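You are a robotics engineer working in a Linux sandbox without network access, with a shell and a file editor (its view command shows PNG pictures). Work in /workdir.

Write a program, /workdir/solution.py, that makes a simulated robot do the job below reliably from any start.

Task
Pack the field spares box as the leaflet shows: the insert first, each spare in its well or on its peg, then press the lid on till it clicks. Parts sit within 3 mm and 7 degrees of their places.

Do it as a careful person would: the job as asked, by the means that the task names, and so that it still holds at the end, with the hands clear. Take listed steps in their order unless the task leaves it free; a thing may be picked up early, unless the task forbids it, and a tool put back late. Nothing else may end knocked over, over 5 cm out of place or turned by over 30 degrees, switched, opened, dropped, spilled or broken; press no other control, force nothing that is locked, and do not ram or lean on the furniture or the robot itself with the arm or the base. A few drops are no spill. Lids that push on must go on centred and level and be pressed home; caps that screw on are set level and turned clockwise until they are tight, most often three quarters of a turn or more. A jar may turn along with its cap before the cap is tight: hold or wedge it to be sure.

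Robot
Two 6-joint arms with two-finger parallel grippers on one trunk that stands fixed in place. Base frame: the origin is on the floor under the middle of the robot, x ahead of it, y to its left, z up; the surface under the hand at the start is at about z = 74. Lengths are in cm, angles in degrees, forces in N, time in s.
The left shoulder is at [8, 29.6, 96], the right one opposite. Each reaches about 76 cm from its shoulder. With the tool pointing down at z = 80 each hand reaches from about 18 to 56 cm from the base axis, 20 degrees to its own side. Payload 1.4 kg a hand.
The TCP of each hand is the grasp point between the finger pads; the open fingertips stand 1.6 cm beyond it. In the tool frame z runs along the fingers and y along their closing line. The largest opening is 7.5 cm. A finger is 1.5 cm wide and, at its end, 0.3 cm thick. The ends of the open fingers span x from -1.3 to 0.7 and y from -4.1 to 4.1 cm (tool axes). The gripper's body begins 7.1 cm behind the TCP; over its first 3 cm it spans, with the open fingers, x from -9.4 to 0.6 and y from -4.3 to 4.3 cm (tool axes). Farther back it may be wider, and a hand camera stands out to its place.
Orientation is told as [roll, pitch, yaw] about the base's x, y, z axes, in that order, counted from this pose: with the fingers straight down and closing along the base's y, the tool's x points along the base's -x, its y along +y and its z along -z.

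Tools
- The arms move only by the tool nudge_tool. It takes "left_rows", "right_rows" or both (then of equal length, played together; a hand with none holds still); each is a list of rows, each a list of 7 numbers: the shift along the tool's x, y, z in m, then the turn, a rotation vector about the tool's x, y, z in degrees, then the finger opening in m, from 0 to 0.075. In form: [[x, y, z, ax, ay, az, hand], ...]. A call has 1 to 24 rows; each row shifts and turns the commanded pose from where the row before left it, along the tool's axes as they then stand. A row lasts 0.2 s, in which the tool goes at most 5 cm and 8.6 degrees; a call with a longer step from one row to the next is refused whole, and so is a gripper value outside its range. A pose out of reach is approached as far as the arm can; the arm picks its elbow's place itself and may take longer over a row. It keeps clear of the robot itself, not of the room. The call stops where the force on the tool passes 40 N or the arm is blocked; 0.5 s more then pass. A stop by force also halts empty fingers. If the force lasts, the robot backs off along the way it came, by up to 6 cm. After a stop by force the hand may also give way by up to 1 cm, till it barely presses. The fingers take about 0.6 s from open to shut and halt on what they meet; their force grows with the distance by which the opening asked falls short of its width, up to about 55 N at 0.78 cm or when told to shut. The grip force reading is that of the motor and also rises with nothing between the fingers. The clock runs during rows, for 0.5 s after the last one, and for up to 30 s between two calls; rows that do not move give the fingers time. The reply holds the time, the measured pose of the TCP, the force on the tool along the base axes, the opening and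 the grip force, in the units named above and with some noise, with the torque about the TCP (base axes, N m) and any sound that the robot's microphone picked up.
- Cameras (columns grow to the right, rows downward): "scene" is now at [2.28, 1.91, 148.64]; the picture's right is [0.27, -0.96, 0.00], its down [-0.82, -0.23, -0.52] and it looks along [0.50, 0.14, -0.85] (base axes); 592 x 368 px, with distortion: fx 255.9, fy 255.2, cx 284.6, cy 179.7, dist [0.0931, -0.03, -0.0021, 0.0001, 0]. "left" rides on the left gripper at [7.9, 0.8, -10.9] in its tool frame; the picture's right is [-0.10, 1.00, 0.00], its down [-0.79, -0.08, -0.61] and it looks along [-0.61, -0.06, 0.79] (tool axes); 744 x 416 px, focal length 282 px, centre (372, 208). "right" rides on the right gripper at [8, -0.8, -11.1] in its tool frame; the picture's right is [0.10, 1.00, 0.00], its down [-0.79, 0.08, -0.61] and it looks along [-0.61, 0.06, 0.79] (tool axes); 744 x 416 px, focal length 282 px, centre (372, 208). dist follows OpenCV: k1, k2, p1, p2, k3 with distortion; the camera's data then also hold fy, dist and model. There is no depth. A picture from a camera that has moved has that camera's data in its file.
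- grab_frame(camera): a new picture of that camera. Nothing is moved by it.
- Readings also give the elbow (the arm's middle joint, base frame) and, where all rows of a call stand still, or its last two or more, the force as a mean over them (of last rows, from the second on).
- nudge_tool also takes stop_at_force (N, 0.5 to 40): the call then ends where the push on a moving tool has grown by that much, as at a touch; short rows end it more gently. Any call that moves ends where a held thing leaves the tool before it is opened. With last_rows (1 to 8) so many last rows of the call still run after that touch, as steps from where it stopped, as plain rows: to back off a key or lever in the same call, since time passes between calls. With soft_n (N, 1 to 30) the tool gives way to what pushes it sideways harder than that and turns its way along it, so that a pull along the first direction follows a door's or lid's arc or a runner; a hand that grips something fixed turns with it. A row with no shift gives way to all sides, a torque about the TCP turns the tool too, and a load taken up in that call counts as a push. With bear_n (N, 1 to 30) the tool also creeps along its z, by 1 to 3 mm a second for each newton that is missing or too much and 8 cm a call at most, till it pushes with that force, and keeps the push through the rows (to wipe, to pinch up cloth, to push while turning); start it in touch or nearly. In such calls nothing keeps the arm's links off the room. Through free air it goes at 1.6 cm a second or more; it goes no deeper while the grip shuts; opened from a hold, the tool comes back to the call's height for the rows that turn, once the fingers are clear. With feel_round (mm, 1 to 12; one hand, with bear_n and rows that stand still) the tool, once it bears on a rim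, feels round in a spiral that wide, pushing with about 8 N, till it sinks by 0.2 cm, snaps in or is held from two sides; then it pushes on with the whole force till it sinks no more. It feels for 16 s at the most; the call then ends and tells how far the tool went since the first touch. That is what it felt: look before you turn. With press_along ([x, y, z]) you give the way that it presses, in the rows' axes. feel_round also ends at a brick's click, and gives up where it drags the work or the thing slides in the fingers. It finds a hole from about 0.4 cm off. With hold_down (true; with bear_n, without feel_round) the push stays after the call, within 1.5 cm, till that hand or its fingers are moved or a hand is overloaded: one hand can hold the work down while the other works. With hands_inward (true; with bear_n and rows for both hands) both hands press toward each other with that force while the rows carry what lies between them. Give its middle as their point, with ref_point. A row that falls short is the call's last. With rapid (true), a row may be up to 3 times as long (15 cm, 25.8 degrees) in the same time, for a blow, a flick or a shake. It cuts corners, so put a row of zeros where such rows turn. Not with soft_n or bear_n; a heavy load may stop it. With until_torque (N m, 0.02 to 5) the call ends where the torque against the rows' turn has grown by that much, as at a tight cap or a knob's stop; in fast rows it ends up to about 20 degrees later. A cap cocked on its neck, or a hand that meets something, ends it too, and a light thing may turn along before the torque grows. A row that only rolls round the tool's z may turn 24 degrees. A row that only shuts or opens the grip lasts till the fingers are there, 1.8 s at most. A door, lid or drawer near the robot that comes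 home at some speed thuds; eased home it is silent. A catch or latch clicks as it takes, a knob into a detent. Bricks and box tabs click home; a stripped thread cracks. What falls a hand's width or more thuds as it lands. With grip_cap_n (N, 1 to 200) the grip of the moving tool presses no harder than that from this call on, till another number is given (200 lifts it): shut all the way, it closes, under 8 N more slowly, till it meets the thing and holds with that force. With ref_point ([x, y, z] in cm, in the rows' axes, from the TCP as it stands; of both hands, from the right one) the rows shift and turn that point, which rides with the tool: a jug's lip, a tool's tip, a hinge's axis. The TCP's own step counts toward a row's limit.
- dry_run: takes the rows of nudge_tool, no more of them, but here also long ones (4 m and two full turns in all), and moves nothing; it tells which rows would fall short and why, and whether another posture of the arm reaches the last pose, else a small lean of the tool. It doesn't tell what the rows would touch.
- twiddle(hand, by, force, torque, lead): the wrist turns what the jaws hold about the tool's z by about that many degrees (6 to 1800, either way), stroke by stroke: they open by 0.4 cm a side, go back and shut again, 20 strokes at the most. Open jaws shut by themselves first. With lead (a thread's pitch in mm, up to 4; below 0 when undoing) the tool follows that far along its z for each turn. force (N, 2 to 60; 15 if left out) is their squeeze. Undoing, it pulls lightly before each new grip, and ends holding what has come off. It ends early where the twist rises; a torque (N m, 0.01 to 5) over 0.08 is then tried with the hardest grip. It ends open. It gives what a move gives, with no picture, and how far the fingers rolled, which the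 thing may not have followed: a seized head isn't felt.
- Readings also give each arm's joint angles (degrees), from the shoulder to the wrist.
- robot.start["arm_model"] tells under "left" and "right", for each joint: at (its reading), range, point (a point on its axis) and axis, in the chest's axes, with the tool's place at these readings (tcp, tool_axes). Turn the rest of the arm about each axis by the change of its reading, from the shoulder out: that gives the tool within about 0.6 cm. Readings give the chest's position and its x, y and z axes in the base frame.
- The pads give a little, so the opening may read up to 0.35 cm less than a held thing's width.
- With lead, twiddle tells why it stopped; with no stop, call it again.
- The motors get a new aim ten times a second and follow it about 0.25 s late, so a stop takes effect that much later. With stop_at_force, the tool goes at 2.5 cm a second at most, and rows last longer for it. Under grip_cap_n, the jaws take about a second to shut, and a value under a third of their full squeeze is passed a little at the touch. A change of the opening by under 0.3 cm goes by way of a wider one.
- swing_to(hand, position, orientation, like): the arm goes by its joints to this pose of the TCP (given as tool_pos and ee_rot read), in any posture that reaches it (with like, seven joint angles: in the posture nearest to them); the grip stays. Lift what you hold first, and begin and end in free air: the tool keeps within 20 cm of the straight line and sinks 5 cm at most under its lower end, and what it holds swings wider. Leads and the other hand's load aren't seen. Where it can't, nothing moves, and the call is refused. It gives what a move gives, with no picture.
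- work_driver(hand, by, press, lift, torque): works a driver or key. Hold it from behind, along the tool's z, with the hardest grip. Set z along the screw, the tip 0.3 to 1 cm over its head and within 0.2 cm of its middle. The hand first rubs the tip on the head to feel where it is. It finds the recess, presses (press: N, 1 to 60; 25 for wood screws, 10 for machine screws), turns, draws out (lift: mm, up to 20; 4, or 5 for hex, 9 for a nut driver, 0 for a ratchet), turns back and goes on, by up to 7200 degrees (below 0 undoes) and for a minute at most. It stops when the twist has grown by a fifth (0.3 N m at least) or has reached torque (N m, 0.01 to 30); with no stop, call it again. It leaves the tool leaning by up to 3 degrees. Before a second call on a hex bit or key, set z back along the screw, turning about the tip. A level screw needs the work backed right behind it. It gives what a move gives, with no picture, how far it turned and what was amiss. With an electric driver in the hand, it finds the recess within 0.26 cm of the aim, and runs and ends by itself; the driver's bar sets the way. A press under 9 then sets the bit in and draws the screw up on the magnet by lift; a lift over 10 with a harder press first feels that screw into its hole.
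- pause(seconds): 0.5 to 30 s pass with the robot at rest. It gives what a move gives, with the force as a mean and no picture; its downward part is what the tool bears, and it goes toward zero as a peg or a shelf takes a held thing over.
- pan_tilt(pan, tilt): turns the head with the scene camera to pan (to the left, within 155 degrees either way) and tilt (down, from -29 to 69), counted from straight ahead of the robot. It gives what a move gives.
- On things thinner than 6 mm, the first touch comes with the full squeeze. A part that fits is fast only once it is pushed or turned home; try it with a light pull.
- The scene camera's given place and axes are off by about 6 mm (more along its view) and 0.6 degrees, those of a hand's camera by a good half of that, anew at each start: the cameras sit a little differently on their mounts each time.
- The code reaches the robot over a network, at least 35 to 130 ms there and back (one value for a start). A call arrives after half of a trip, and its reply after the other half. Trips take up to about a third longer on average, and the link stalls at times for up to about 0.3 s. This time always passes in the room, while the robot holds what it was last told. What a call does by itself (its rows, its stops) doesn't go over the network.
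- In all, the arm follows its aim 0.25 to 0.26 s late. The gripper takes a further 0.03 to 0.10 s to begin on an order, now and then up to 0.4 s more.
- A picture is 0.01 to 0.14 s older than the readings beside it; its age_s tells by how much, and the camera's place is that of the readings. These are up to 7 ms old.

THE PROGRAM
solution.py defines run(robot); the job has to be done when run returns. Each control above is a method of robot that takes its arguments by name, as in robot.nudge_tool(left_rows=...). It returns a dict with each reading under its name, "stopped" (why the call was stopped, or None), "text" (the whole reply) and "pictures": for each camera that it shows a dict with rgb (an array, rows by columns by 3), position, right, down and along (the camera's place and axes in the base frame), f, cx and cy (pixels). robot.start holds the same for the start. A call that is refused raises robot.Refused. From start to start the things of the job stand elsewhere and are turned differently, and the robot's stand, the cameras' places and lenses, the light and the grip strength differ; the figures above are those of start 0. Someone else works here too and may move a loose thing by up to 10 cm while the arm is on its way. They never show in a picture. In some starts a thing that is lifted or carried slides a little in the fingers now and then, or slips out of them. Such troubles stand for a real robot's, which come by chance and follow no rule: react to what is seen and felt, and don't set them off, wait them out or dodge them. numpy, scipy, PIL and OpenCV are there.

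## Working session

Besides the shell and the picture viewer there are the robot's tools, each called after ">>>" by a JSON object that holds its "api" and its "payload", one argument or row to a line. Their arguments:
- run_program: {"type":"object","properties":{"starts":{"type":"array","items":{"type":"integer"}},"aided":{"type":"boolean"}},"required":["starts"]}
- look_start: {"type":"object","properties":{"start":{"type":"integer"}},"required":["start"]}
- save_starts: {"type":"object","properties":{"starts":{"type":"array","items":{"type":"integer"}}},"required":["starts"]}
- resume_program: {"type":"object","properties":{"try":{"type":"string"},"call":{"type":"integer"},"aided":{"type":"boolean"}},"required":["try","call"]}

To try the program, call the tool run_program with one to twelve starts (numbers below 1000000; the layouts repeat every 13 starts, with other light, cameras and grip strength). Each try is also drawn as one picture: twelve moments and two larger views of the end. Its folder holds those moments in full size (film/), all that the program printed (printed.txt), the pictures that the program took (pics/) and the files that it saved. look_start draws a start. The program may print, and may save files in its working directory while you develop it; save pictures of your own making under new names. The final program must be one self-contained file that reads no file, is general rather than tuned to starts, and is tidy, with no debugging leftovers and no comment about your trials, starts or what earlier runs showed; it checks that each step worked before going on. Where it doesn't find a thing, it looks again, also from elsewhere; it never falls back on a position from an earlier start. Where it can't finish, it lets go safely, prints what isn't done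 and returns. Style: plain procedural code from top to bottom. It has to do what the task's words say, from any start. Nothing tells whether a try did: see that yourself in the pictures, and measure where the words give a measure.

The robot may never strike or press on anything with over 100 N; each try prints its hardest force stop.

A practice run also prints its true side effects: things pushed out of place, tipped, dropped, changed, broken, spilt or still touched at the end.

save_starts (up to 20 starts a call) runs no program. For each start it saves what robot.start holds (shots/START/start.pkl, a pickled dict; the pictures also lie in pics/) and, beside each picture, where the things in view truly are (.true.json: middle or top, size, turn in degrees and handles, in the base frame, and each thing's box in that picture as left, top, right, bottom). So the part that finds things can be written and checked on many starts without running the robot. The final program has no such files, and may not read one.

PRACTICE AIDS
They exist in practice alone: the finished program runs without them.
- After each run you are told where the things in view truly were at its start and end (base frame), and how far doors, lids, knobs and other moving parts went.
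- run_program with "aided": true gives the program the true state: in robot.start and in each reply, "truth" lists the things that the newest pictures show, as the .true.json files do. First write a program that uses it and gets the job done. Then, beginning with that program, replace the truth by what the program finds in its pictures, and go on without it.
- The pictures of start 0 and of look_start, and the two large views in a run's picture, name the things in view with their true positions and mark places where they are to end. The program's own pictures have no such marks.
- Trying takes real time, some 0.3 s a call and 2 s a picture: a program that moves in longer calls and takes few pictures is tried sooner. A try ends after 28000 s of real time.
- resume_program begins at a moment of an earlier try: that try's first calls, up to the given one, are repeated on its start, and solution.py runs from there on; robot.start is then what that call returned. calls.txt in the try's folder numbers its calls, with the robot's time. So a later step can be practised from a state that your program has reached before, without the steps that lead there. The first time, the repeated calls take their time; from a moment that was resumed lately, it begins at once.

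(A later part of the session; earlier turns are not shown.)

```bash
cd /workdir; cat src/g_motion.py src/h_plan.py
```

```text
# ---------------------------------------------------------------- moving the soft arms
# A joint sticks until its command leads it by some degrees, so every command
# leads by what that joint last needed in that direction, plus its give under a load.

LEAD = np.array([[-0.7, -1.7, -1.4, -1.4, -1.25, -1.1], [0.7, 1.5, 0.7, 1.5, 1.25, 1.1]])
STIFFNESS = np.radians([8000, 8000, 8000, 1000, 1000, 1000])
JITTER_SHARE = np.array([0, 0.5, 1, 0.5, 0, 0])
HOLDING_URGE = np.array([0.55, 0.3, 0.3, 0.3, 0.4, 0.4])
SMALLEST_MOVE = np.array([0.04, 0.08, 0.06, 0.1, 0.1, 0.1])
TRAVEL_HEIGHT = TABLE + 9
SHOULDER = 1


class Setback(Exception):
    """A step did not work. The job goes on from what the robot then holds and sees."""


def link_angles(hand):
    """The joint readings corrected for the play and give of the gears."""
    arm = ARMS[hand]
    return arm['joints'] + arm['effect'][:, 10:] @ arm['errors'][10:]


def angles_for(hand, poses):
    """The link angles at which the tool truly has these poses."""
    arm = ARMS[hand]
    angles = joints_for(hand, inverse(FRAMES[hand + ' foot']['pose']) @ poses @ inverse(FRAMES[hand]['pose']))
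    typical = next((row for row in angles.reshape(-1, 6) if np.isfinite(row).all()), arm['joints'])
    return angles - joint_errors(hand, typical, np.zeros(6)) @ arm['errors']


def pose_at(hand, angles):
    """The tool's true pose at these link angles."""
    true = angles + joint_errors(hand, angles, np.zeros(6)) @ ARMS[hand]['errors']
    return FRAMES[hand + ' foot']['pose'] @ arm_chain(hand, true)[0] @ FRAMES[hand]['pose']


def room_to_limits(angles):
    """Degrees left to the nearest joint limit or to a straight elbow; negative when out of reach."""
    room = np.minimum(angles - JOINT_LOW, JOINT_HIGH - angles)
    room[..., 2] = np.minimum(room[..., 2], angles[..., 2] - np.degrees(FOREARM_BEND) - 3)
    return np.nan_to_num(room.min(-1), nan=-99)


def within_limits(commands):
    low = JOINT_LOW + 0.5
    low[2] = np.degrees(FOREARM_BEND) + 3
    return np.clip(commands, low, JOINT_HIGH - 0.5)


def take_reply(reply):
    for hand, arm in ARMS.items():
        note_joints(hand, read_joints(reply, hand))
        arm['width'] = reply[hand + '_grip_width']
        FRAMES[hand]['model'] = gripper_model(arm['width'])
    STATE['reply'] = reply
    STATE['clicks'] += sum(sound in reply['text'].lower() for sound in ('click', 'snap'))


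def friction_band(hand, angles):
    """The middle and half the width of the range of leads within which the joints stick at these angles.
    The jitter of the motors' aim narrows it as the elbow straightens."""
    arm = ARMS[hand]
    tool, axes, points = arm_chain(hand, angles)
    give = np.einsum('ij,ij->i', axes, np.cross(carry(tool, PAD) - points, [0, 0, -arm['load']])) / STIFFNESS
    jitter = 0.3 / np.sin(max(np.radians(angles[2]) - FOREARM_BEND, 0.1) / 2) - 0.45
    return arm['lead'].mean(0) - give, np.maximum(np.ptp(arm['lead'], axis=0) / 2 - jitter * JITTER_SHARE, 0.2)


def learn_leads(hand, ways):
    """Joints that have just slipped, each in this way (1, -1, or 0 if not), trail by the lead that they need."""
    arm, now = ARMS[hand], link_angles(hand)
    middle, half = friction_band(hand, now)
    surplus = np.clip(arm['command'] - now - middle - ways * half, -0.8, 0.8) * (half > 0.4)
    arm['lead'] = np.clip(arm['lead'] + surplus * np.abs(ways) * (0.2 + 0.1 * np.outer([-1, 1], ways)), LEAD - 1.2, LEAD + 1.2)


def restate_command(robot, hand, command=None):
    """Sets the command outright, as rows add up their errors and a stop leaves it unknown. By default the arm stays put."""
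    arm = ARMS[hand]
    if command is None:
        command, arm['urge'] = link_angles(hand) + friction_band(hand, arm['joints'])[0], np.zeros(6)
    arm['command'] = within_limits(command)
    pose = arm_chain(hand, arm['command'])[0]
    take_reply(robot.swing_to(hand=hand, position=pose[:3, 3].tolist(), like=list(STATE['reply'][hand + '_joint angles']),
                              orientation=Rotation.from_matrix((pose @ DOWN)[:3, :3]).as_euler('xyz', True).tolist()))


def send(robot, hand, commands, **options):
    """Plays joint commands, one to a row. It is a setback if the robot stops or its load slips out."""
    arm = ARMS[hand]
    rows, last = [], arm_chain(hand, arm['command'])[0]
    for command in within_limits(commands):
        pose = arm_chain(hand, command)[0]
        step = as_step(inverse(last) @ pose)
        pieces = int(max(np.linalg.norm(step[:3]) / 4.9, np.degrees(np.linalg.norm(step[3:])) / 8.5)) + 1
        for k in range(pieces):
            moved = as_pose(step * k / pieces)[:3, :3].T @ step[:3] / pieces
            rows.append([*(moved / 100).tolist(), *np.degrees(step[3:] / pieces).tolist(), arm['opening'] / 100])
        last, arm['command'] = pose, command
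    for first in range(0, len(rows), 24):
        reply = robot.nudge_tool(**{hand + '_rows': rows[first:first + 24]}, **options)
        trouble = reply['stopped'] or ('out of reach' in reply['text'] and 'a pose was out of reach')
        if trouble:
            arm.update(command=read_joints(reply, hand), load=max(arm['load'], 0))
        take_reply(reply)
        if trouble or (held_by(hand) and arm['opening'] == 0 and arm['width'] < 0.4):
            restate_command(robot, hand)
            raise Setback(trouble or 'it slipped out of the fingers')


def drive(robot, hand, path, free=True):
    """Leads the links along a path of angles; in free air it learns how far each joint trails."""
    arm, start = ARMS[hand], link_angles(hand)
    steps = np.diff(np.r_[[start], path], axis=0)
    ways = np.clip(steps / (0.3 * np.abs(steps).mean(0) + 0.02), -1, 1)
    middles, halves = np.transpose([friction_band(hand, angles) for angles in path], (1, 0, 2))
    leads = middles + ways * halves
    arm['urge'] = 0.7 * ways[-1]
    send(robot, hand, np.r_[[start + leads[0]], path + leads])
    if free:
        learn_leads(hand, np.trunc(ways[-1]) * ((link_angles(hand) - start) * ways[-1] > 1))


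def inch(robot, hand, goal, coarseness=1):
    """One small step toward link angles: a joint that is off is led harder each time until it slips,
    and is eased once it is there."""
    arm, now = ARMS[hand], link_angles(hand)
    error, (middle, half) = goal - now, friction_band(hand, now)
    off = np.abs(error) > SMALLEST_MOVE * coarseness
    harder = np.abs(arm['urge']) + 0.07 * coarseness + 0.4 * np.minimum(np.abs(error), 0.8) / half
    urge = np.sign(error) * np.where(error * arm['urge'] > 0, np.clip(harder, 0.65, 1 + 1.3 / half), 0.65)
    urge = np.where(off, urge, np.where(arm['urge'] < 0, -1, 1) * HOLDING_URGE)
    changed, arm['urge'] = off | (urge != arm['urge']), urge
    send(robot, hand, [np.where(changed, now + off * error + middle + urge * half, arm['command'])])
    learn_leads(hand, np.sign(error) * (off & ((link_angles(hand) - now) * np.sign(error) > 0.2)))


def bear(robot, hand, load):
    """Commands the joints to stay where they are under a load (N, downward). A load below zero presses down."""
    arm, now = ARMS[hand], link_angles(hand)
    arm.update(load=load, urge=np.zeros(6))
    send(robot, hand, np.linspace(arm['command'], now + friction_band(hand, now)[0], 4)[1:])


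def grip(robot, hand, opening, force=200):
    arm = ARMS[hand]
    arm['opening'] = float(np.clip(opening, 0, OPEN))
    send(robot, hand, [arm['command']] * 2, grip_cap_n=force)


def line_to(hand, goal, step):
    """Link angles along the straight way from the tool's pose to the goal."""
    start = where(hand)
    way = as_step(inverse(start) @ goal)
    count = int(max(np.linalg.norm(way[:3]), np.degrees(np.linalg.norm(way[3:])) / 2.5) / step) + 1
    path = angles_for(hand, np.array([start @ as_pose(way * (k + 1) / count) for k in range(count)]))
    path += np.linspace(1, 0, count + 1)[1:, None] * (link_angles(hand) - angles_for(hand, start))
    if not np.isfinite(path).all():
        raise Setback('a pose was out of reach')
    return path


def glide(robot, hand, goal, step=1.0, free=True):
    drive(robot, hand, line_to(hand, goal, step), free)


def angles_to_put(hand, point, pose, wrist_slack):
    """Link angles for a tool pose. Wrist joints that are nearly right stay put; the others keep a point of the tool true."""
    now, angles = link_angles(hand), line_to(hand, pose, 9)[-1]
    angles[3:] = np.where(np.abs(angles - now) < wrist_slack, now, angles)[3:]
    for _ in range(3):
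        here = carry(pose_at(hand, angles), point)
        _, axes, points = arm_chain(hand, angles)
        slope = np.radians(np.cross(axes[:3], here - points[:3]).T)
        angles[:3] += np.linalg.solve(slope.T @ slope + 1e-4 * np.eye(3), slope.T @ (carry(pose, point) - here))
    return angles


def pads_miss(hand, goal):
    return np.linalg.norm(carry(goal, PAD) - carry(where(hand), PAD))


def settle(robot, hand, goal, tolerance):
    """Brings the pads to their place in a tool pose by small steps; gives how far off they are left."""
    for _ in range(10):
        angles = angles_to_put(hand, PAD, goal, 2)
        if pads_miss(hand, goal) < tolerance and np.abs(angles - link_angles(hand))[3:].max() < 2:
            break
        inch(robot, hand, angles, tolerance / 0.08)
    return pads_miss(hand, goal)


def creep_up(robot, hand, start, height):
    """Lifts the pads straight up from a tool pose with the wrist held still, in steps so short that they keep to the line."""
    arm = ARMS[hand]
    for _ in range(int(height / 0.25) + 8):
        risen, now = (carry(where(hand), PAD) - carry(start, PAD))[2], link_angles(hand)
        if risen > height:
            return
        error = angles_to_put(hand, PAD, shift(z=risen + 0.35) @ start, 30) - now
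        ways, (middle, half) = np.sign(error) * (np.abs(error) > SMALLEST_MOVE), friction_band(hand, now)
        lead = ways * np.maximum(ways * (arm['command'] - now - middle) + np.abs(error), 0.85 * half)
        send(robot, hand, [np.where(ways == 0, arm['command'], now + middle + lead)])
        say('creep', f"{(carry(where(hand), PAD) - carry(start, PAD)) @ start[:3, 1]:.2f} {risen:.2f}")  # DEV


def lowest_point(hand, pose):
    spheres = hand_points(hand, OPEN)
    heights = [(carry(pose, spheres[:, :3])[:, 2] - spheres[:, 3]).min()]
    for name in held_by(hand):
        heights.append(carry(pose @ FRAMES[name]['pose'], FRAMES[name]['model']['creases'][:, :3])[:, 2].min())
    return min(heights)


def raised(hand, pose, height):
    """The pose raised by a height, and drawn in toward the shoulder as far as the arm's reach calls for."""
    outward = unit(pose[:2, 3] - [6, 30 * SIDE[hand]])
    options = [shift(*-outward * pull, height) @ pose for pull in (0, 1, 2, 4, 7)]
    return next((option for option in options if room_to_limits(angles_for(hand, option)) > 2.5), pose)


def rise(robot, hand):
    """Takes the hand and its load straight up until they are truly above everything on the table."""
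    for attempt in range(6):
        lack = TRAVEL_HEIGHT - lowest_point(hand, where(hand))
        if lack < 0.7:
            return
        glide(robot, hand, raised(hand, where(hand), min(lack + 0.3 + 0.3 * attempt, 4.5)), 1.2)
    if lack > 2:
        raise Setback('the hand could not rise')


def travel(robot, hand, goal):
    """Goes by the joints to a pose above the things, keeping the hand and its load above them."""
    rise(robot, hand)
    start, end = link_angles(hand), angles_for(hand, goal)
    if room_to_limits(end) < 0:
        raise Setback('a pose was out of reach')
    speed = np.array([4, 5, 6, 7, 7, 7]) * (0.8 if held_by(hand) else 1)
    count = int((np.abs(end - start) / speed).max() * 1.3) + 2
    share = np.linspace(0, 1, count + 1)[1:]
    share = (share + (1 - np.cos(np.pi * share)) / 2) / 2
    path = start + share[:, None] * (end - start)
    for k in range(count - 1):
        pose = pose_at(hand, path[k])
        lack = TRAVEL_HEIGHT + 1 - lowest_point(hand, pose)
        if lack > 0:
            path[k] = angles_for(hand, raised(hand, pose, lack))
    drive(robot, hand, path)
    restate_command(robot, hand, ARMS[hand]['command'])


def park(robot, hand):
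    pose = tool_pose((22, 48 * SIDE[hand], 96), 25 * SIDE[hand], 5)
    if np.linalg.norm(where(hand)[:3, 3] - pose[:3, 3]) > 5:
        travel(robot, hand, pose)


def make_way(robot, hand):
    """Parks the other hand."""
    park(robot, 'right' if hand == 'left' else 'left')


def begin_motion(robot):
    STATE['clicks'] = 0
    for arm in ARMS.values():
        arm.update(lead=LEAD.copy(), load=0, urge=np.zeros(6), opening=OPEN)
    take_reply(robot.start)
    for hand in ARMS:
        restate_command(robot, hand)


# ---------------------------------------------------------------- choosing grips
# A grip is told by its yaw and tilt in the thing's axes. A spare that lies on its side is
# stood up by a steep tilt, or is first gripped from above (tilt 90) and laid down elsewhere.

TILTS = (0, 8, -8, 16, 24, 30, 36, 42, 47, 51, 53, 55, 57, 59, 61, -36, -40, -44, 90)
# Styles of grip: yaw, width, height of the fingertips above the thing's foot, and cost.
# The higher grips keep the hand's camera off the table at the end of the arm's reach.
GRIPS = {'pot': [(0, 3.6, 1.45, 0), (0, 3.6, 2.1, 3)], 'oil': [(0, 2.55, 1.45, 0), (0, 2.55, 1.9, 3)],
         'reel': [(0, 4.2, 1.45, 0), (0, 4.2, 2.0, 3)], 'primer': [(0, 2.15, 0.85, 0), (0, 2.0, 1.45, 8)],
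         'filter': [(0, 1.5, 1.45, 0), (0, 1.5, 2.0, 3)], 'nut': [(0, 1.8, 0.45, 0), (0, 1.8, 0.9, 5)],
         'sprocket': [(0, 3.3, 0.4, 0), (0, 3.3, 0.7, 5)], 'lid': [(0, 1.35, 1.3, 1), (90, 6.0, 1.3, 0)],
         'insert': [(0, 0.95, 2.0, 1), (180, 0.95, 2.0, 1), (90, 3.35, 2.0, 0), (270, 3.35, 2.0, 0)]}
RELEASE = 0.7
TRUNK_FRONT = 24
# The primer is held by its hard base, so it is let go this far above the floor of its well.
DROP = {'primer': 0.55}


@functools.lru_cache(maxsize=None)
def hand_points(hand, opening):
    """Spheres (centre and radius, tool axes) that outline the fingers, the gripper and its camera."""
    depths = np.r_[np.arange(1.55, -3, -0.35), np.arange(-3.3, -7.2, -0.75)]
    _, back, front, thick = (np.interp(-depths, -np.array(FINGER)[:, 0], column) for column in np.array(FINGER).T)
    points = [[x, side * (opening / 2 + y), z, 0]
              for z, x0, x1, y1 in zip(depths, back, front, thick) for side in (1, -1)
              for x, y in [(x0, 0), (x1, 0)] + [(x, y1) for x in np.linspace(x0, x1, int((x1 - x0) / 0.8) + 2)]]
    points += [[x, y * half, z, 0.5] for x in np.linspace(-8.9, 0.2, 7) for y in np.linspace(-1, 1, 6)
               for z, half in ((-7.6, 3.9), (-9.6, 3.9), (-11.5, 5))]
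    camera = [[x, 0.8 * SIDE[hand], z, radius] for x, z, radius in ((8, -11, 1.4), (9, -12.2, 1.2), (5, -13, 1.4))]
    return np.array(points + camera + [[-9.4, y, -8.1, 1.7] for y in (-2.5, 0, 2.5)] + [[-4.4, 0, -15, 5]])


def others(*names):
    """The models of all things but these, each with its pose."""
    return [(FRAMES[name]['model'], where(name)) for name in things() if name not in names]


def solids_near(centre, placed):
    """The solids (planes in the room's axes) of these placed models near a point, and last the table."""
    solids = []
    for model, pose in placed:
        normals = model['planes'][..., :3] @ pose[:3, :3].T
        planes = np.tile([0.0, 0.0, 0.0, -99.0], (len(normals), 16, 1))
        planes[:, :normals.shape[1]] = np.dstack([normals, model['planes'][..., 3] - normals @ pose[:3, 3]])
        solids.append(planes[(planes @ np.r_[centre, 1]).max(1) < 18])
    return np.vstack(solids + [np.tile([0.0, 0.0, 1.0, -TABLE], (1, 16, 1))]).astype(np.float32)


def clearance(spheres, poses, solids, floor=-np.inf):
    """The least distance between the solids and the spheres at any of these poses, lifted to the floor if below it."""
    centres = np.vstack([carry(pose, spheres[:, :3]) for pose in poses])
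    radii = np.tile(spheres[:, 3], len(poses))
    centres[:, 2] = np.maximum(centres[:, 2], floor)
    low = centres[:, 2] - radii < TRAVEL_HEIGHT - 1
    points = np.c_[centres[low], np.ones(low.sum())].astype(np.float32)
    distances = np.tensordot(solids, points, (2, 1)).max(1).min(0, initial=9)
    return (distances - radii[low]).min(initial=9)


def site(kind, pose, placed):
    """What the hand has to mind when it is on a thing at this pose among these placed models."""
    centre = pose[:3, 3]
    farthest = np.vstack([centre] + [carry(at, model['creases'][:, :3]) for model, at in placed]).max(0)
    return dict(kind=kind, pose=pose, solids=solids_near(centre, placed), surveyed=farthest[:2] + [4, 1.5],
                own=solids_near(centre, [(MODELS[kind], pose)])[:-1], known={})


@functools.lru_cache(maxsize=None)
def grips_on(kind, style, tilt):
    """The tool's poses in a thing's axes for a style of grip, all round the thing, and their yaws."""
    lowest = (np.array([[0.72, 1.55], [-0.43, 1.55]]) - PAD[::2]) @ [np.sin(np.radians(tilt)), np.cos(np.radians(tilt))]
    pads = 0, INSERT['rib'][1] * (kind == 'insert'), style[2] + lowest.max()
    yaws = style[0] + np.arange(0, 360, MODELS[kind]['symmetry'] if kind in LARGE else 5 if 45 < tilt < 90 else 15)
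    return np.array([tool_pose(pads, yaw, tilt) @ shift(*-PAD) for yaw in yaws]), yaws


def above(hand, poses, height):
    """One pose or many, raised by this height; from 6 cm on they are also drawn in toward the shoulder."""
    poses = poses.copy()
    poses[..., :2, 3] -= unit(poses[..., :2, 3] - [6, 30 * SIDE[hand]]) * max(0, height - 6) * 0.6
    poses[..., 2, 3] += height
    return poses


def overhead(hand, tool, pose):
    """The tool pose from which the hand comes down on a thing at this pose."""
    return above(hand, tool, TRAVEL_HEIGHT + 0.3 - pose[2, 3])


def posture_costs(hand, tools, place):
    """How awkward it is for the arm to come down to each of these tool poses; infinite if it cannot."""
    poses = np.array([tools, above(hand, tools, 3), overhead(hand, tools, place['pose'])])
    angles, off_trunk = angles_for(hand, poses), poses[-1, :, 0] @ np.r_[WRIST, 1] - TRUNK_FRONT
    room = room_to_limits(angles).min(0)
    straightness = (64 / (angles[0, :, 2] - np.degrees(FOREARM_BEND))) ** 2 - 1
    costs = 2 * (1 - room / 14).clip(0) ** 2 + (angles[0, :, 5] / 110) ** 2 + straightness.clip(0) + (4 - off_trunk).clip(0)
    level = (tools[:, 2, 2] < -0.45) & (np.abs(tools[:, 2, 1]) < (0.5 if place['kind'] in LARGE else 0.14))
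    return np.where((room > 2.5) & (off_trunk > 0) & level, costs, np.inf)


def crowding_cost(hand, tool, openings, place):
    """How closely the hand passes other things on its way down to this tool pose; infinite if blocked."""
    spheres = hand_points(hand, openings[0])
    least = clearance(spheres, [tool], place['solids'])
    if least < -0.15 or clearance(spheres, [tool], place['own']) < 0.05:
        return np.inf
    floor = carry(tool, PAD)[2] + 0.2
    gap = min(clearance(spheres, [above(hand, tool, height) for height in (0, 1.2, 3)], place['solids'], floor),
              clearance(hand_points(hand, openings[1]), [tool], place['solids'], floor))
    centres = carry(tool, spheres[:, :3])
    unknown = (centres[:, :2] + spheres[:, 3:] - place['surveyed'])[centres[:, 2] - spheres[:, 3] < TABLE + 13]
    brushing = max(0.05 - least, -0.05 - gap)
    return np.inf if gap < -0.3 else 9 * max(0, 1 - gap / 0.8) ** 2 + (brushing > 0) * (30 + 100 * brushing) + unknown.max(initial=0)


def best_approach(place, hand, style, tilt, spare):
    """The cheapest way to have the hand on a thing with this much opening to spare: cost and grip."""
    kind, key, width = place['kind'], (hand, style, tilt, spare), style[1]
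    if key not in place['known']:
        (grips, yaws), best = grips_on(kind, style, tilt), (np.inf, None)
        costs = posture_costs(hand, place['pose'] @ grips, place)
        if kind == 'nut' and spare != RELEASE:
            costs += (((yaws + 30) % 60 - 30) / 15) ** 2
        for k in np.argsort(costs):
            if costs[k] + 0.2 < best[0]:
                cost = costs[k] + crowding_cost(hand, place['pose'] @ grips[k], (min(OPEN, width + spare), width), place)
                best = min(best, (cost, grips[k]), key=lambda option: option[0])
        place['known'][key] = best
    return place['known'][key]


def leaning_cost(tilt, fine):
    """Fine work wants an upright tool."""
    return (max(tilt, -2 * tilt) / 18) ** 2 if fine else (tilt / 45) ** 2


def plan_move(source, target, fine, failed=(), limit=np.inf):
    """The best hand and grip to carry a thing from one site to another, at a cost below the limit.
    Ways that have failed cost more."""
    best = dict(cost=np.inf)
    for style, tilt, hand, spare in itertools.product(GRIPS[source['kind']], TILTS, SIDE, (2.2, 1.0)):
        cost = style[3] + leaning_cost(tilt, fine) + 3 * failed.count((hand, tilt)) + (spare < 2)
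        ends = [(source, hand, style, tilt, spare), (target, hand, style, tilt, RELEASE)]
        for end in ends[::-1] if fine else ends:
            cost += best_approach(*end)[0] if cost < limit else 0
        if cost < limit:
            (_, pick), (_, place), limit = best_approach(*ends[0]), best_approach(*ends[1]), cost
            best = dict(cost=cost, hand=hand, tilt=tilt, style=style, width=style[1], opening=min(OPEN, style[1] + spare),
                        pick=pick, source=source['pose'], target=target['pose'] @ place @ inverse(pick))
    return best


def free_sites(name, lying=False):
    """Free places on the table in front of the robot where a thing could be put down, the roomiest first."""
    kind, placed = FRAMES[name]['kind'], others(name)
    model, found = MODELS[kind], []
    outline = np.c_[model['creases'][:, :3], np.zeros(len(model['creases']))]
    turns = range(0, 360, 45) if lying or name in LARGE else [0]
    for spot, yaw in itertools.product(grid((38, 0), (10, 20), 5), turns):
        pose = shift(*spot, TABLE) @ turn('z', yaw) @ rests(kind, 9, lying)[0]
        if is_free(kind, pose) and not any(covers(other, spot, 2) for other in LARGE if other != name):
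            gap = clearance(outline, [pose], solids_near(pose[:3, 3], placed)[:-1])
            if gap > 2 and yaw < (model['symmetry'] or 360) + 360 * lying:
                found.append((min(gap, 7) - np.linalg.norm(spot - [39, 0]) / 8, pose))
    return [site(kind, pose, placed) for _, pose in sorted(found, key=lambda entry: -entry[0])[:24]]


def plan_by_way_of_table(name, source, target, failed, limit):
    """The first leg of a way that puts the thing down in between to take it anew, with the cost of all legs."""
    best = dict(cost=np.inf)
    for count, stop in enumerate(free_sites(name)):
        first = plan_move(source, stop, False, failed, limit - 3)
        if first['cost'] < np.inf:
            cost = first['cost'] + 3 + plan_move(stop, target, True, (), limit - 3 - first['cost'])['cost']
            if cost < limit:
                best, limit = dict(first, cost=cost), cost
        if count > limit:
            break
    return best


def plan_turning_over(name, source, failed):
    """A move that lays a fallen spare down where it can be stood up."""
    upright = free_sites(name)[:6]
    for stop in free_sites(name, lying=True):
        first = plan_move(source, stop, False, failed)
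        if first['cost'] < np.inf and min(plan_move(stop, last, False)['cost'] for last in upright) < 12:
            return first
    return dict(cost=np.inf)


def seat_of(name):
    """The frame that a thing belongs in, its foot's pose when let go there, and how deep it is then in."""
    if name == 'insert':
        return 'box', shift(z=INSERT['foot']), BOX['height'] - INSERT['foot']
    if name == 'lid':
        return 'box', shift(z=BOX['height'] - LID['plug']), LID['plug']
    kind, x, y, _ = SEATS[SPARES.index(name)]
    foot, mouth = (INSERT['top'], INSERT['peg']) if kind in ON_PEG else (INSERT['well'] + DROP.get(kind, 0), INSERT['top'])
    return 'insert', shift(x, y, foot), mouth - foot


def is_packed(name):
    """Whether a thing is in its seat; a spare must also stand upright on the floor of it."""
    parent, seat, _ = seat_of(name)
    if is_lost(name) or FRAMES[name]['parent'] != parent:
        return False
    pose = FRAMES[name]['pose']
    return name in LARGE or (lean(pose) < 5.5 and pose[2, 3] + DROP.get(name, 0) < seat[2, 3] + 0.3)


def packing_cost(insert_pose):
    """How awkward it will be to reach all the seats of an insert at this pose."""
    placed, total = [(MODELS['box'], where('box')), (MODELS['insert'], insert_pose)], 0
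    for name in SPARES:
        seat = site(kind_of(name), insert_pose @ seat_of(name)[1], placed)
        best = 40
        for tilt, hand in itertools.product(TILTS, SIDE):
            if leaning_cost(tilt, True) < best:
                best = min(best, leaning_cost(tilt, True) + best_approach(seat, hand, GRIPS[seat['kind']][0], tilt, RELEASE)[0])
        placed.append((MODELS[seat['kind']], seat['pose']))
        total += best
    return total


def plan_next(name, failed):
    """The next move that brings a thing toward its seat. Its goal is given in the frame it will rest in."""
    kind, (parent, seat, _) = FRAMES[name]['kind'], seat_of(name)
    source, ways = site(kind, where(name), others(name)), []
    for yaw in (0, 180) if name == 'insert' else [0]:
        target = site(kind, where(parent) @ seat @ turn('z', yaw), others(name))
        later = packing_cost(target['pose']) if name == 'insert' else 0
        direct = plan_move(source, target, True, failed)
        ways.append((direct['cost'] + later, direct, parent))
        if direct['cost'] > 8:
            detour = plan_by_way_of_table(name, source, target, failed, direct['cost'])
            ways.append((detour['cost'] + later, detour, None))
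    cost, plan, parent = min(ways, key=lambda way: way[0])
    if cost == np.inf and lean(source['pose']) > 45:
        plan, parent = plan_turning_over(name, source, failed), None
    if plan['cost'] == np.inf:
        raise Setback('no hand can get at it')
    return dict(plan, parent=parent, goal=inverse(where(parent)) @ plan['target'])


def plan_putting_aside(name, plan):
    """The plan for a thing that is already in the hand, changed so that it ends on a free place."""
    kind, ways = FRAMES[name]['kind'], []
    stops = free_sites(name)[:10] + free_sites(name, lying=True)[:10 * (plan['tilt'] == 90)]
    back = site(kind, plan['source'], others(name))
    for rank, stop in enumerate([back] + stops if name in LARGE and is_free(kind, back['pose']) else stops + [back]):
        cost, place = best_approach(stop, plan['hand'], plan['style'], plan['tilt'], RELEASE)
        if cost < np.inf:
            ways.append((cost + rank / 2, stop['pose'] @ place @ inverse(plan['pick'])))
    return dict(plan, parent=None, goal=min(ways, key=lambda way: way[0])[1] if ways else plan['source'])
```

```bash
cd /workdir; cat src/j_handle.py src/k_job.py
```

```text
# ---------------------------------------------------------------- picking and placing

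HOVER = 0.45
# Where the foot is tried, from the middle of its seat, when it does not go in at once.
SEARCH_OFFSETS = np.r_[np.zeros((2, 3)), 0.08 * circle(4), 0.15 * circle(6)[[0, 3, 1, 4, 2, 5]]]
WEIGHTS = {'insert': 1.7, 'lid': 1.0}


def lose(name):
    """Marks a thing's place as unknown; its frame keeps the place where it last was."""
    rehang(name, None)
    FRAMES[name]['lost'] = True


def top_of(name):
    return carry(where(name), FRAMES[name]['model']['creases'][:, :3])[:, 2].max()


def aim_grip(robot, name, plan):
    """Looks at the thing to be picked and gives the tool's pose for the grip."""
    if look(robot, plan['hand'])['status'].get(name) == 'missing':
        lose(name)
        raise Setback('it is not where it was')
    moved = as_step(inverse(plan['source']) @ where(name))
    if np.linalg.norm(moved[:3]) > 1.2 or np.linalg.norm(moved[3:]) > 0.3 or is_packed(name):
        raise Setback('it stands otherwise than it seemed to')
    return where(name) @ plan['pick']


def check_hold(robot, name, hand):
    """Looks at a thing in the hand; gives what else the picture shows."""
    for _ in range(2):
        status = look(robot, hand)['status']
        if status.get(name) != 'missing':
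            return status
    raise Setback('it is not in the fingers as it should be')


def pick_up(robot, name, plan):
    hand, kind = plan['hand'], FRAMES[name]['kind']
    make_way(robot, hand)
    ARMS[hand]['opening'] = plan['opening']
    travel(robot, hand, overhead(hand, plan['source'] @ plan['pick'], plan['source']))
    over_top = top_of(name) + 1.6 - carry(where(name) @ plan['pick'], PAD)[2]
    for height, tolerance in ((over_top, 0.3), (0, 0.2)):
        goal = above(hand, aim_grip(robot, name, plan), height)
        glide(robot, hand, goal)
        miss = settle(robot, hand, goal, tolerance)
    if miss > 0.7 or settle(robot, hand, aim_grip(robot, name, plan), 0.1) > 0.45:
        raise Setback('the hand could not get to it')
    note('grasp', name, plan)  # DEV
    grip(robot, hand, 0, 200 if name in LARGE else 25)
    note('gripped', name, plan)  # DEV
    if abs(ARMS[hand]['width'] + 0.1 - plan['width']) > 0.3:
        grip(robot, hand, plan['opening'])
        lose(name)
        raise Setback('the fingers did not close on it')
    loosen(name, doubt(0.1, 0.02, 1.5, 12 if kind == 'nut' else 2))
    rehang(name, hand)
    ARMS[hand]['load'] = WEIGHTS.get(name, 0.2)
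    rise(robot, hand)
    check_hold(robot, name, hand)
    note('lifted', name, plan)  # DEV


def goal_of(name, plan):
    """The pose in which a held thing is to rest. A spare may be turned about its own axis as it sits in the fingers."""
    twist = 0 if name in LARGE else heading(plan['pick'] @ FRAMES[name]['pose'])
    return where(plan['parent']) @ plan['goal'] @ turn('z', twist)


def tool_for(name, plan):
    return goal_of(name, plan) @ inverse(FRAMES[name]['pose'])


def height_left(name, plan):
    return where(name)[2, 3] - goal_of(name, plan)[2, 3]


def watch(robot, name, plan):
    """Looks at a held thing and at its seat; tells whether the seat is hidden."""
    status = check_hold(robot, name, plan['hand']).get(plan['parent'])
    if status == 'missing':
        raise Setback(f"the {plan['parent']} is not where it was")
    return status == 'hidden'


def peer_past(robot, name, plan):
    """Holds a large thing aside for a look at the box that it hides."""
    hand, over = plan['hand'], where(plan['hand'])
    glide(robot, hand, max((over @ shift(y=y) for y in (7, -7)), key=lambda pose: room_to_limits(angles_for(hand, pose))))
    watch(robot, name, plan)
    glide(robot, hand, overhead(hand, tool_for(name, plan), goal_of(name, plan)))


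def bring_over(robot, name, plan, heights):
    """Carries a held thing over its goal and comes down to each of these heights in turn."""
    hand = plan['hand']
    travel(robot, hand, overhead(hand, tool_for(name, plan), goal_of(name, plan)))
    for height in heights:
        if watch(robot, name, plan) and name in LARGE:
            peer_past(robot, name, plan)
        goal = above(hand, tool_for(name, plan), height)
        glide(robot, hand, goal)
        settle(robot, hand, goal, 0.3)


def shoulder_way(hand, point):
    """How far a point that rides with the tool goes for each degree of the shoulder."""
    _, axes, points = arm_chain(hand, link_angles(hand))
    return np.radians(np.cross(axes[SHOULDER], point - points[SHOULDER]))


def misalignment(name, plan, mouth):
    """How far a held thing's rim would miss a pose if the shoulder alone lowered it there."""
    foot = where(name)[:3, 3]
    way = shoulder_way(plan['hand'], foot)
    miss = foot + way / way[2] * (mouth[2, 3] - foot[2]) - mouth[:3, 3]
    turned = as_step(inverse(mouth) @ where(name))[3:] * FRAMES[name]['model']['radius']
    return np.linalg.norm(np.r_[miss, turned * ([0.3, 0.3, 0.7] if name in LARGE else [0.25, 0.25, 0])])


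def line_up(robot, name, plan, lift):
    """Holds a thing just over the mouth of its seat, so that lowering the shoulder alone takes it in."""
    hand, large = plan['hand'], name in LARGE
    tolerance, wrist_slack = (0.06, 0.25) if large else (0.04, 1.2)
    watch(robot, name, plan)
    for _ in range(4):
        mouth, in_hand = lift @ goal_of(name, plan), FRAMES[name]['pose']
        way = shoulder_way(hand, mouth[:3, 3])
        tool = shift(*way / way[2] * HOVER) @ mouth @ inverse(in_hand)
        for step in range(25):
            angles, now = angles_to_put(hand, in_hand[:3, 3], tool, wrist_slack), link_angles(hand)
            if abs((angles - now)[SHOULDER] * way[2]) < 0.25:
                angles[SHOULDER] = now[SHOULDER]
                if misalignment(name, plan, mouth) < tolerance + 0.001 * step:
                    break
            inch(robot, hand, angles)
        inch(robot, hand, link_angles(hand))
        note('inched', name, plan, lift)  # DEV
        watch(robot, name, plan)
        note('lined', name, plan, lift)  # DEV
        if misalignment(name, plan, lift @ goal_of(name, plan)) < tolerance + 0.025:
            return


def dip(robot, hand, level):
    """Lowers the pads to a level by the shoulder alone, or until the hand bears lightly on something."""
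    arm = ARMS[hand]
    sticking = sum(friction_band(hand, arm['joints']))[SHOULDER]
    for _ in range(20):
        command, angle = arm['command'].copy(), link_angles(hand)[SHOULDER]
        if carry(where(hand), PAD)[2] < level or command[SHOULDER] - angle > sticking + 1.2:
            return
        command[SHOULDER] = max(command[SHOULDER] + 0.3, angle + sticking - 0.2)
        send(robot, hand, [command])


def lower(robot, name, plan, height):
    """Dips a held thing to a height above its goal."""
    dip(robot, plan['hand'], carry(where(plan['hand']), PAD)[2] + height - height_left(name, plan))


def unsettle_box():
    """Contact may have shifted the box, and the insert in it."""
    loosen('box', doubt(0.15, 0, 0, 0.6))
    if FRAMES['insert']['parent'] == 'box':
        loosen('insert', doubt(0.05, 0, 0, 0.2))


def let_go(robot, hand, opening):
    """Opens the fingers and draws them up past what they held."""
    start, tops = where(hand), [top_of(name) for name in held_by(hand)]
    bear(robot, hand, 0)
    grip(robot, hand, opening)
    for name in held_by(hand):
        rehang(name, None)
    creep_up(robot, hand, start, max(tops, default=0) + 0.3 - carry(start, PAD)[2])
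    rise(robot, hand)


def release_opening(name, plan):
    """How wide the fingers can open round a held thing without coming much nearer to others."""
    tool, solids = where(plan['hand']), solids_near(where(name)[:3, 3], others(name))
    openings = [min(OPEN, plan['width'] + extra) for extra in (2, 1.6, 1.3, 1.0, RELEASE)]
    gaps = [clearance(hand_points(plan['hand'], opening), [tool], solids, carry(tool, PAD)[2] + 0.4) for opening in openings]
    return next(opening for opening, gap in zip(openings, gaps) if gap > min(gaps[-1] - 0.03, 0.45))


def confirm_rest(robot, name, plan, pose, cov):
    """Lets go of a thing and sees whether it stays at this pose."""
    say('release', release_opening(name, plan) - plan['width'])  # DEV
    let_go(robot, plan['hand'], release_opening(name, plan))
    set_frame(name, plan['parent'], inverse(where(plan['parent'])) @ pose, cov)
    if plan['parent']:
        unsettle_box()
    status = look(robot, plan['hand'])['status'].get(name)
    note('rests', name, plan)  # DEV
    if status == 'missing':
        lose(name)
        raise Setback('it did not stay where it was put')


def set_down(robot, name, plan):
    """Stands a held thing on the table."""
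    bring_over(robot, name, plan, [0.8])
    lower(robot, name, plan, -0.15)
    pose = shift(*where(name)[:2, 3] - plan['goal'][:2, 3]) @ goal_of(name, plan)
    confirm_rest(robot, name, plan, pose, doubt(0.2, 0.03, 0.1, 5, room_axes(pose)))


def push_down(robot, name, plan):
    """Takes a thing that has entered its seat down to the floor of it."""
    hand = plan['hand']
    glide(robot, hand, shift(z=-height_left(name, plan) - 0.1) @ where(hand), 0.5, free=False)
    lower(robot, name, plan, 0)
    unsettle_box()
    watch(robot, name, plan)
    note('pushed', name, plan)  # DEV
    return height_left(name, plan) < 0.35


def put_in(robot, name, plan):
    """Puts a held thing into its seat."""
    hand, depth = plan['hand'], seat_of(name)[2]
    over_rim = where('box')[2, 3] + BOX['height'] + 0.8 - goal_of(name, plan)[2, 3]
    bring_over(robot, name, plan, [over_rim, depth + 0.9] if name in SPARES else [depth + 1.2])
    for offset in SEARCH_OFFSETS:
        line_up(robot, name, plan, shift(*offset[:2], depth))
        checkpoint('hover')  # DEV
        lower(robot, name, plan, depth - (0.5 if name == 'lid' else 0.3))
        note('dipped', name, plan, shift(z=depth))  # DEV
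        if height_left(name, plan) < depth - 0.2 and (name == 'lid' or push_down(robot, name, plan)):
            cov = doubt(0.06, 0.1, 0.4, 0.4) if name in LARGE else doubt(0.04, 0.05, 1, 8)
            return confirm_rest(robot, name, plan, goal_of(name, plan) @ shift(z=-DROP.get(name, 0)), cov)
        glide(robot, hand, shift(z=depth + 0.8 - height_left(name, plan)) @ where(hand), 0.5, free=False)
        unsettle_box()
    raise Setback('it would not go into its place')


def pressing_pose(hand):
    """The most upright tool pose with the fingertips on the middle of the lid's handle, and its cost."""
    spot = carry(where('lid'), np.array([0, 0, LID['handle'][4]]))
    azimuth = np.degrees(np.arctan2(spot[1] - 30 * SIDE[hand], spot[0] - 6))
    for tilt in range(10, 55, 3):
        pose = tool_pose(spot, azimuth, tilt) @ shift(-0.6, 0, -FINGER[0][0])
        if angles_for(hand, pose)[2] > 60:
            break
    return tilt, pose


def press_lid(robot):
    """Presses on the middle of the lid, straight down and harder and harder, until it clicks."""
    hand = min(SIDE, key=lambda hand: pressing_pose(hand)[0])
    make_way(robot, hand)
    ARMS[hand]['opening'] = 0.3
    travel(robot, hand, above(hand, pressing_pose(hand)[1], 4))
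    for height in (1.5, 0.5):
        if look(robot, hand)['status'].get('lid') == 'missing':
            raise Setback('the box is not where it was')
        goal = above(hand, pressing_pose(hand)[1], height)
        glide(robot, hand, goal)
        settle(robot, hand, goal, 0.2)
    dip(robot, hand, carry(goal, PAD)[2] - 1.2)
    clicks = STATE['clicks']
    for force in range(6, 40, 3):
        home = STATE['clicks'] > clicks
        bear(robot, hand, -force)
        say('press', force, STATE['reply'][hand + '_wrist_force'], where(hand)[:3, 3] - goal[:3, 3], ARMS[hand]['command'] - link_angles(hand))  # DEV
        if home:
            break
    STATE['lid home'] = STATE['clicks'] > clicks
    bear(robot, hand, 0)
    glide(robot, hand, above(hand, where(hand), 4))
    unsettle_box()
    look(robot, hand)
    if not STATE['lid home']:
        rehang('lid', None)
        raise Setback('it did not click')


# ---------------------------------------------------------------- the job

ORDER = ['insert', *SPARES, 'lid']
FIRST_VIEWS = [(38, -15), (58, -15), (58, 18), (38, 18)]
MORE_VIEWS = [(28, 25), (48, 32), (66, 25), (66, 4), (48, 4), (28, 4), (28, -10), (28, -25), (48, -30), (66, -22), (66, -6)]
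AROUND = np.array([(0, 0), (7, 0), (-7, 0), (0, 9), (0, -9)])


def view(robot, spot):
    """Looks at a spot of the bench with the nearer hand's camera."""
    hand = 'left' if spot[1] > 0 else 'right'
    spot = np.clip(spot, (26, -50), (68, 55))
    azimuth = np.degrees(np.arctan2(spot[1] - 30 * SIDE[hand], spot[0] - 6))
    poses = [tool_pose((*spot, TABLE), azimuth, tilt) @ shift(1.4, 0, -17) for tilt in range(8, 50, 8)]
    make_way(robot, hand)
    ARMS[hand]['opening'] = OPEN
    travel(robot, hand, next((pose for pose in poses if room_to_limits(angles_for(hand, pose)) > 5), poses[-1]))
    return look(robot, hand)


def overview(robot, pan=12, tilt=56):
    """Looks at the whole bench with the hands out of the way."""
    for hand in SIDE:
        park(robot, hand)
    take_reply(robot.pan_tilt(pan=pan, tilt=tilt))
    return look(robot, 'scene')


def find_large_things(robot):
    for pan, tilt in ((12, 56), (22, 52), (2, 60)):
        if any(map(is_lost, ('insert', 'lid', 'box'))):
            shot = overview(robot, pan, tilt)
            for names in (['insert'], ['lid', 'box'], ['picking tray']):
                search(shot, names)
    if is_lost('lid tray') and not is_lost('insert') and not is_lost('lid'):
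        middle = (where('insert')[:2, 3] + where('lid')[:2, 3]) / 2
        set_frame('lid tray', None, shift(*middle, TABLE) @ turn('z', heading(where('insert'))), doubt(0.5, 0.02, 0.1, 2),
                  model=MODELS['lid tray'], kind='lid tray')


def find_moved_box(shot):
    """Finds the box, with what is in it, within a hand's width of where it was."""
    names, wide = ['box'] + [name for name in ORDER if is_packed(name)], doubt(5, 0.02, 0.1, 15)
    best = max((fit_frames(shot, names, wide) for _ in range(8)), key=rating)
    if rating(best) > max(0.75, rating(fit_frames(shot, names)) + 0.1):
        loosen('box', wide)
        learn(best['slope'], best['information'], best['pull'])


def find_in_seat(shot, name):
    """Sees whether a lost thing sits in its seat after all."""
    parent, seat, _ = seat_of(name)
    if name in FRAMES and is_lost(name) and not is_lost(parent) and (name in LARGE or is_packed('insert')):
        last, seat = FRAMES[name]['pose'], seat @ shift(z=-DROP.get(name, 0))
        if name == 'insert' and (inverse(where(parent)) @ last)[0, 0] < 0:
            seat = seat @ turn('z', 180)
        set_frame(name, parent, seat, doubt(0.06, 0.1, 0.5, 0.5) if name in LARGE else doubt(0.04, 0.05, 1, 20), lost=False)
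        result = fit_frames(shot, [name], slack(name))
        if rating(result) < LEAST_RATING.get(kind_of(name), 1.0) or follow(shot, name) != 'seen':
            FRAMES[name].update(parent=None, pose=last, lost=True)


def find(robot, names):
    """Looks from one place after another until these things are known, first around where they last were."""
    for leniency in (0, 0.12):
        find_large_things(robot)
        near = [where(name)[:2, 3] + step for name in names if name in FRAMES and is_lost(name) for step in AROUND]
        for spot in near + (MORE_VIEWS + FIRST_VIEWS):
            if not any(map(is_lost, names)):
                return
            shot = view(robot, spot)
            for name in ORDER:
                find_in_seat(shot, name)
            search(shot, [name for name in LARGE if name != 'lid tray'])
            for lying in (False, True):
                search(shot, SPARES, (spot, (15, 25)), lying, leniency)
        if any(map(is_lost, names)):
            for name in ORDER + ['box'] * (not any(map(is_packed, ORDER))):
                if not is_lost(name) and not is_packed(name):
                    lose(name)


def survey(robot):
    find_large_things(robot)
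    for spot in FIRST_VIEWS:
        search(view(robot, spot), SPARES)
    STATE['surveyed'] = True
    find(robot, ['box', *ORDER])


def check_contents(robot):
    """Sees the insert and every spare in its seat before the lid goes on."""
    unseen = ORDER[:-1]
    for step in AROUND:
        status = view(robot, where('box')[:2, 3] + step)['status']
        unseen = [name for name in unseen if status.get(name) != 'seen']
        if not unseen:
            break
    for name in set(unseen) & set(SPARES):
        lose(name)
    amiss = [name for name in ORDER[:-1] if name in unseen or not is_packed(name)]
    if amiss:
        raise Setback('not seen to sit right: ' + ', '.join(amiss))


def empty_hands(robot):
    """After a setback: takes the hands up, sees where the box now is and puts down what is still held."""
    for hand, arm in ARMS.items():
        restate_command(robot, hand)
        if arm['opening'] > 0 or arm['width'] < 0.4 or not held_by(hand):
            for name in held_by(hand):
                lose(name)
            let_go(robot, hand, max(arm['opening'], arm['width'] + RELEASE))
    if not is_lost('box'):
        find_moved_box(overview(robot))
    for name in held_by('left') + held_by('right'):
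        set_down(robot, name, plan_putting_aside(name, STATE['plan']))


def advance(robot, name, failed):
    """Takes a thing one move nearer to being packed."""
    if name == 'lid' and not covers('box', where('lid')[:3, 3]):
        check_contents(robot)
    if not is_packed(name):
        plan = STATE['plan'] = plan_next(name, failed)
        note('plan', name, plan)  # DEV
        pick_up(robot, name, plan)
        checkpoint('held')  # DEV
        (put_in if plan['parent'] else set_down)(robot, name, plan)
        checkpoint('done')  # DEV
    elif name == 'lid':
        press_lid(robot)


def pack(robot):
    """Packs the things in the leaflet's order, going back to any that is no longer in its seat."""
    failed, troubled = {name: [] for name in ORDER}, False
    for _ in range(80):
        name = 'lid' if is_packed('lid') else next(name for name in ORDER if not is_packed(name))
        if STATE['lid home'] or len(failed[name]) > 7:
            return
        try:
            if troubled:
                empty_hands(robot)
            STATE['plan'], troubled = None, False
            if not STATE['surveyed']:
                survey(robot)
                checkpoint('surveyed')  # DEV
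            find(robot, ['box', name])
            if is_lost('box') or is_lost(name):
                return
            advance(robot, name, failed[name])
        except (Setback, robot.Refused) as trouble:
            print(f'Setback with the {name}: {trouble}')
            failed[name].append(STATE['plan'] and (STATE['plan']['hand'], STATE['plan']['tilt']))
            troubled = True


def withdraw(robot):
    """Puts down what is still held and takes both hands clear."""
    for _ in range(3):
        try:
            if held_by('left') + held_by('right'):
                empty_hands(robot)
            for hand in SIDE:
                park(robot, hand)
            return
        except (Setback, robot.Refused) as trouble:
            print(f'Setback while taking the hands clear: {trouble}')


def run(robot):
    STATE.update({'plan': None, 'surveyed': False, 'lid home': False})
    begin_estimate(robot.start)
    begin_motion(robot)
    pack(robot)
    withdraw(robot)
    left_over = [name for name in ORDER if not is_packed(name)]
    if left_over:
        print('Not packed: ' + ', '.join(left_over))
    print('The lid has clicked home.' if STATE['lid home'] else 'The lid is not pressed home.')
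```

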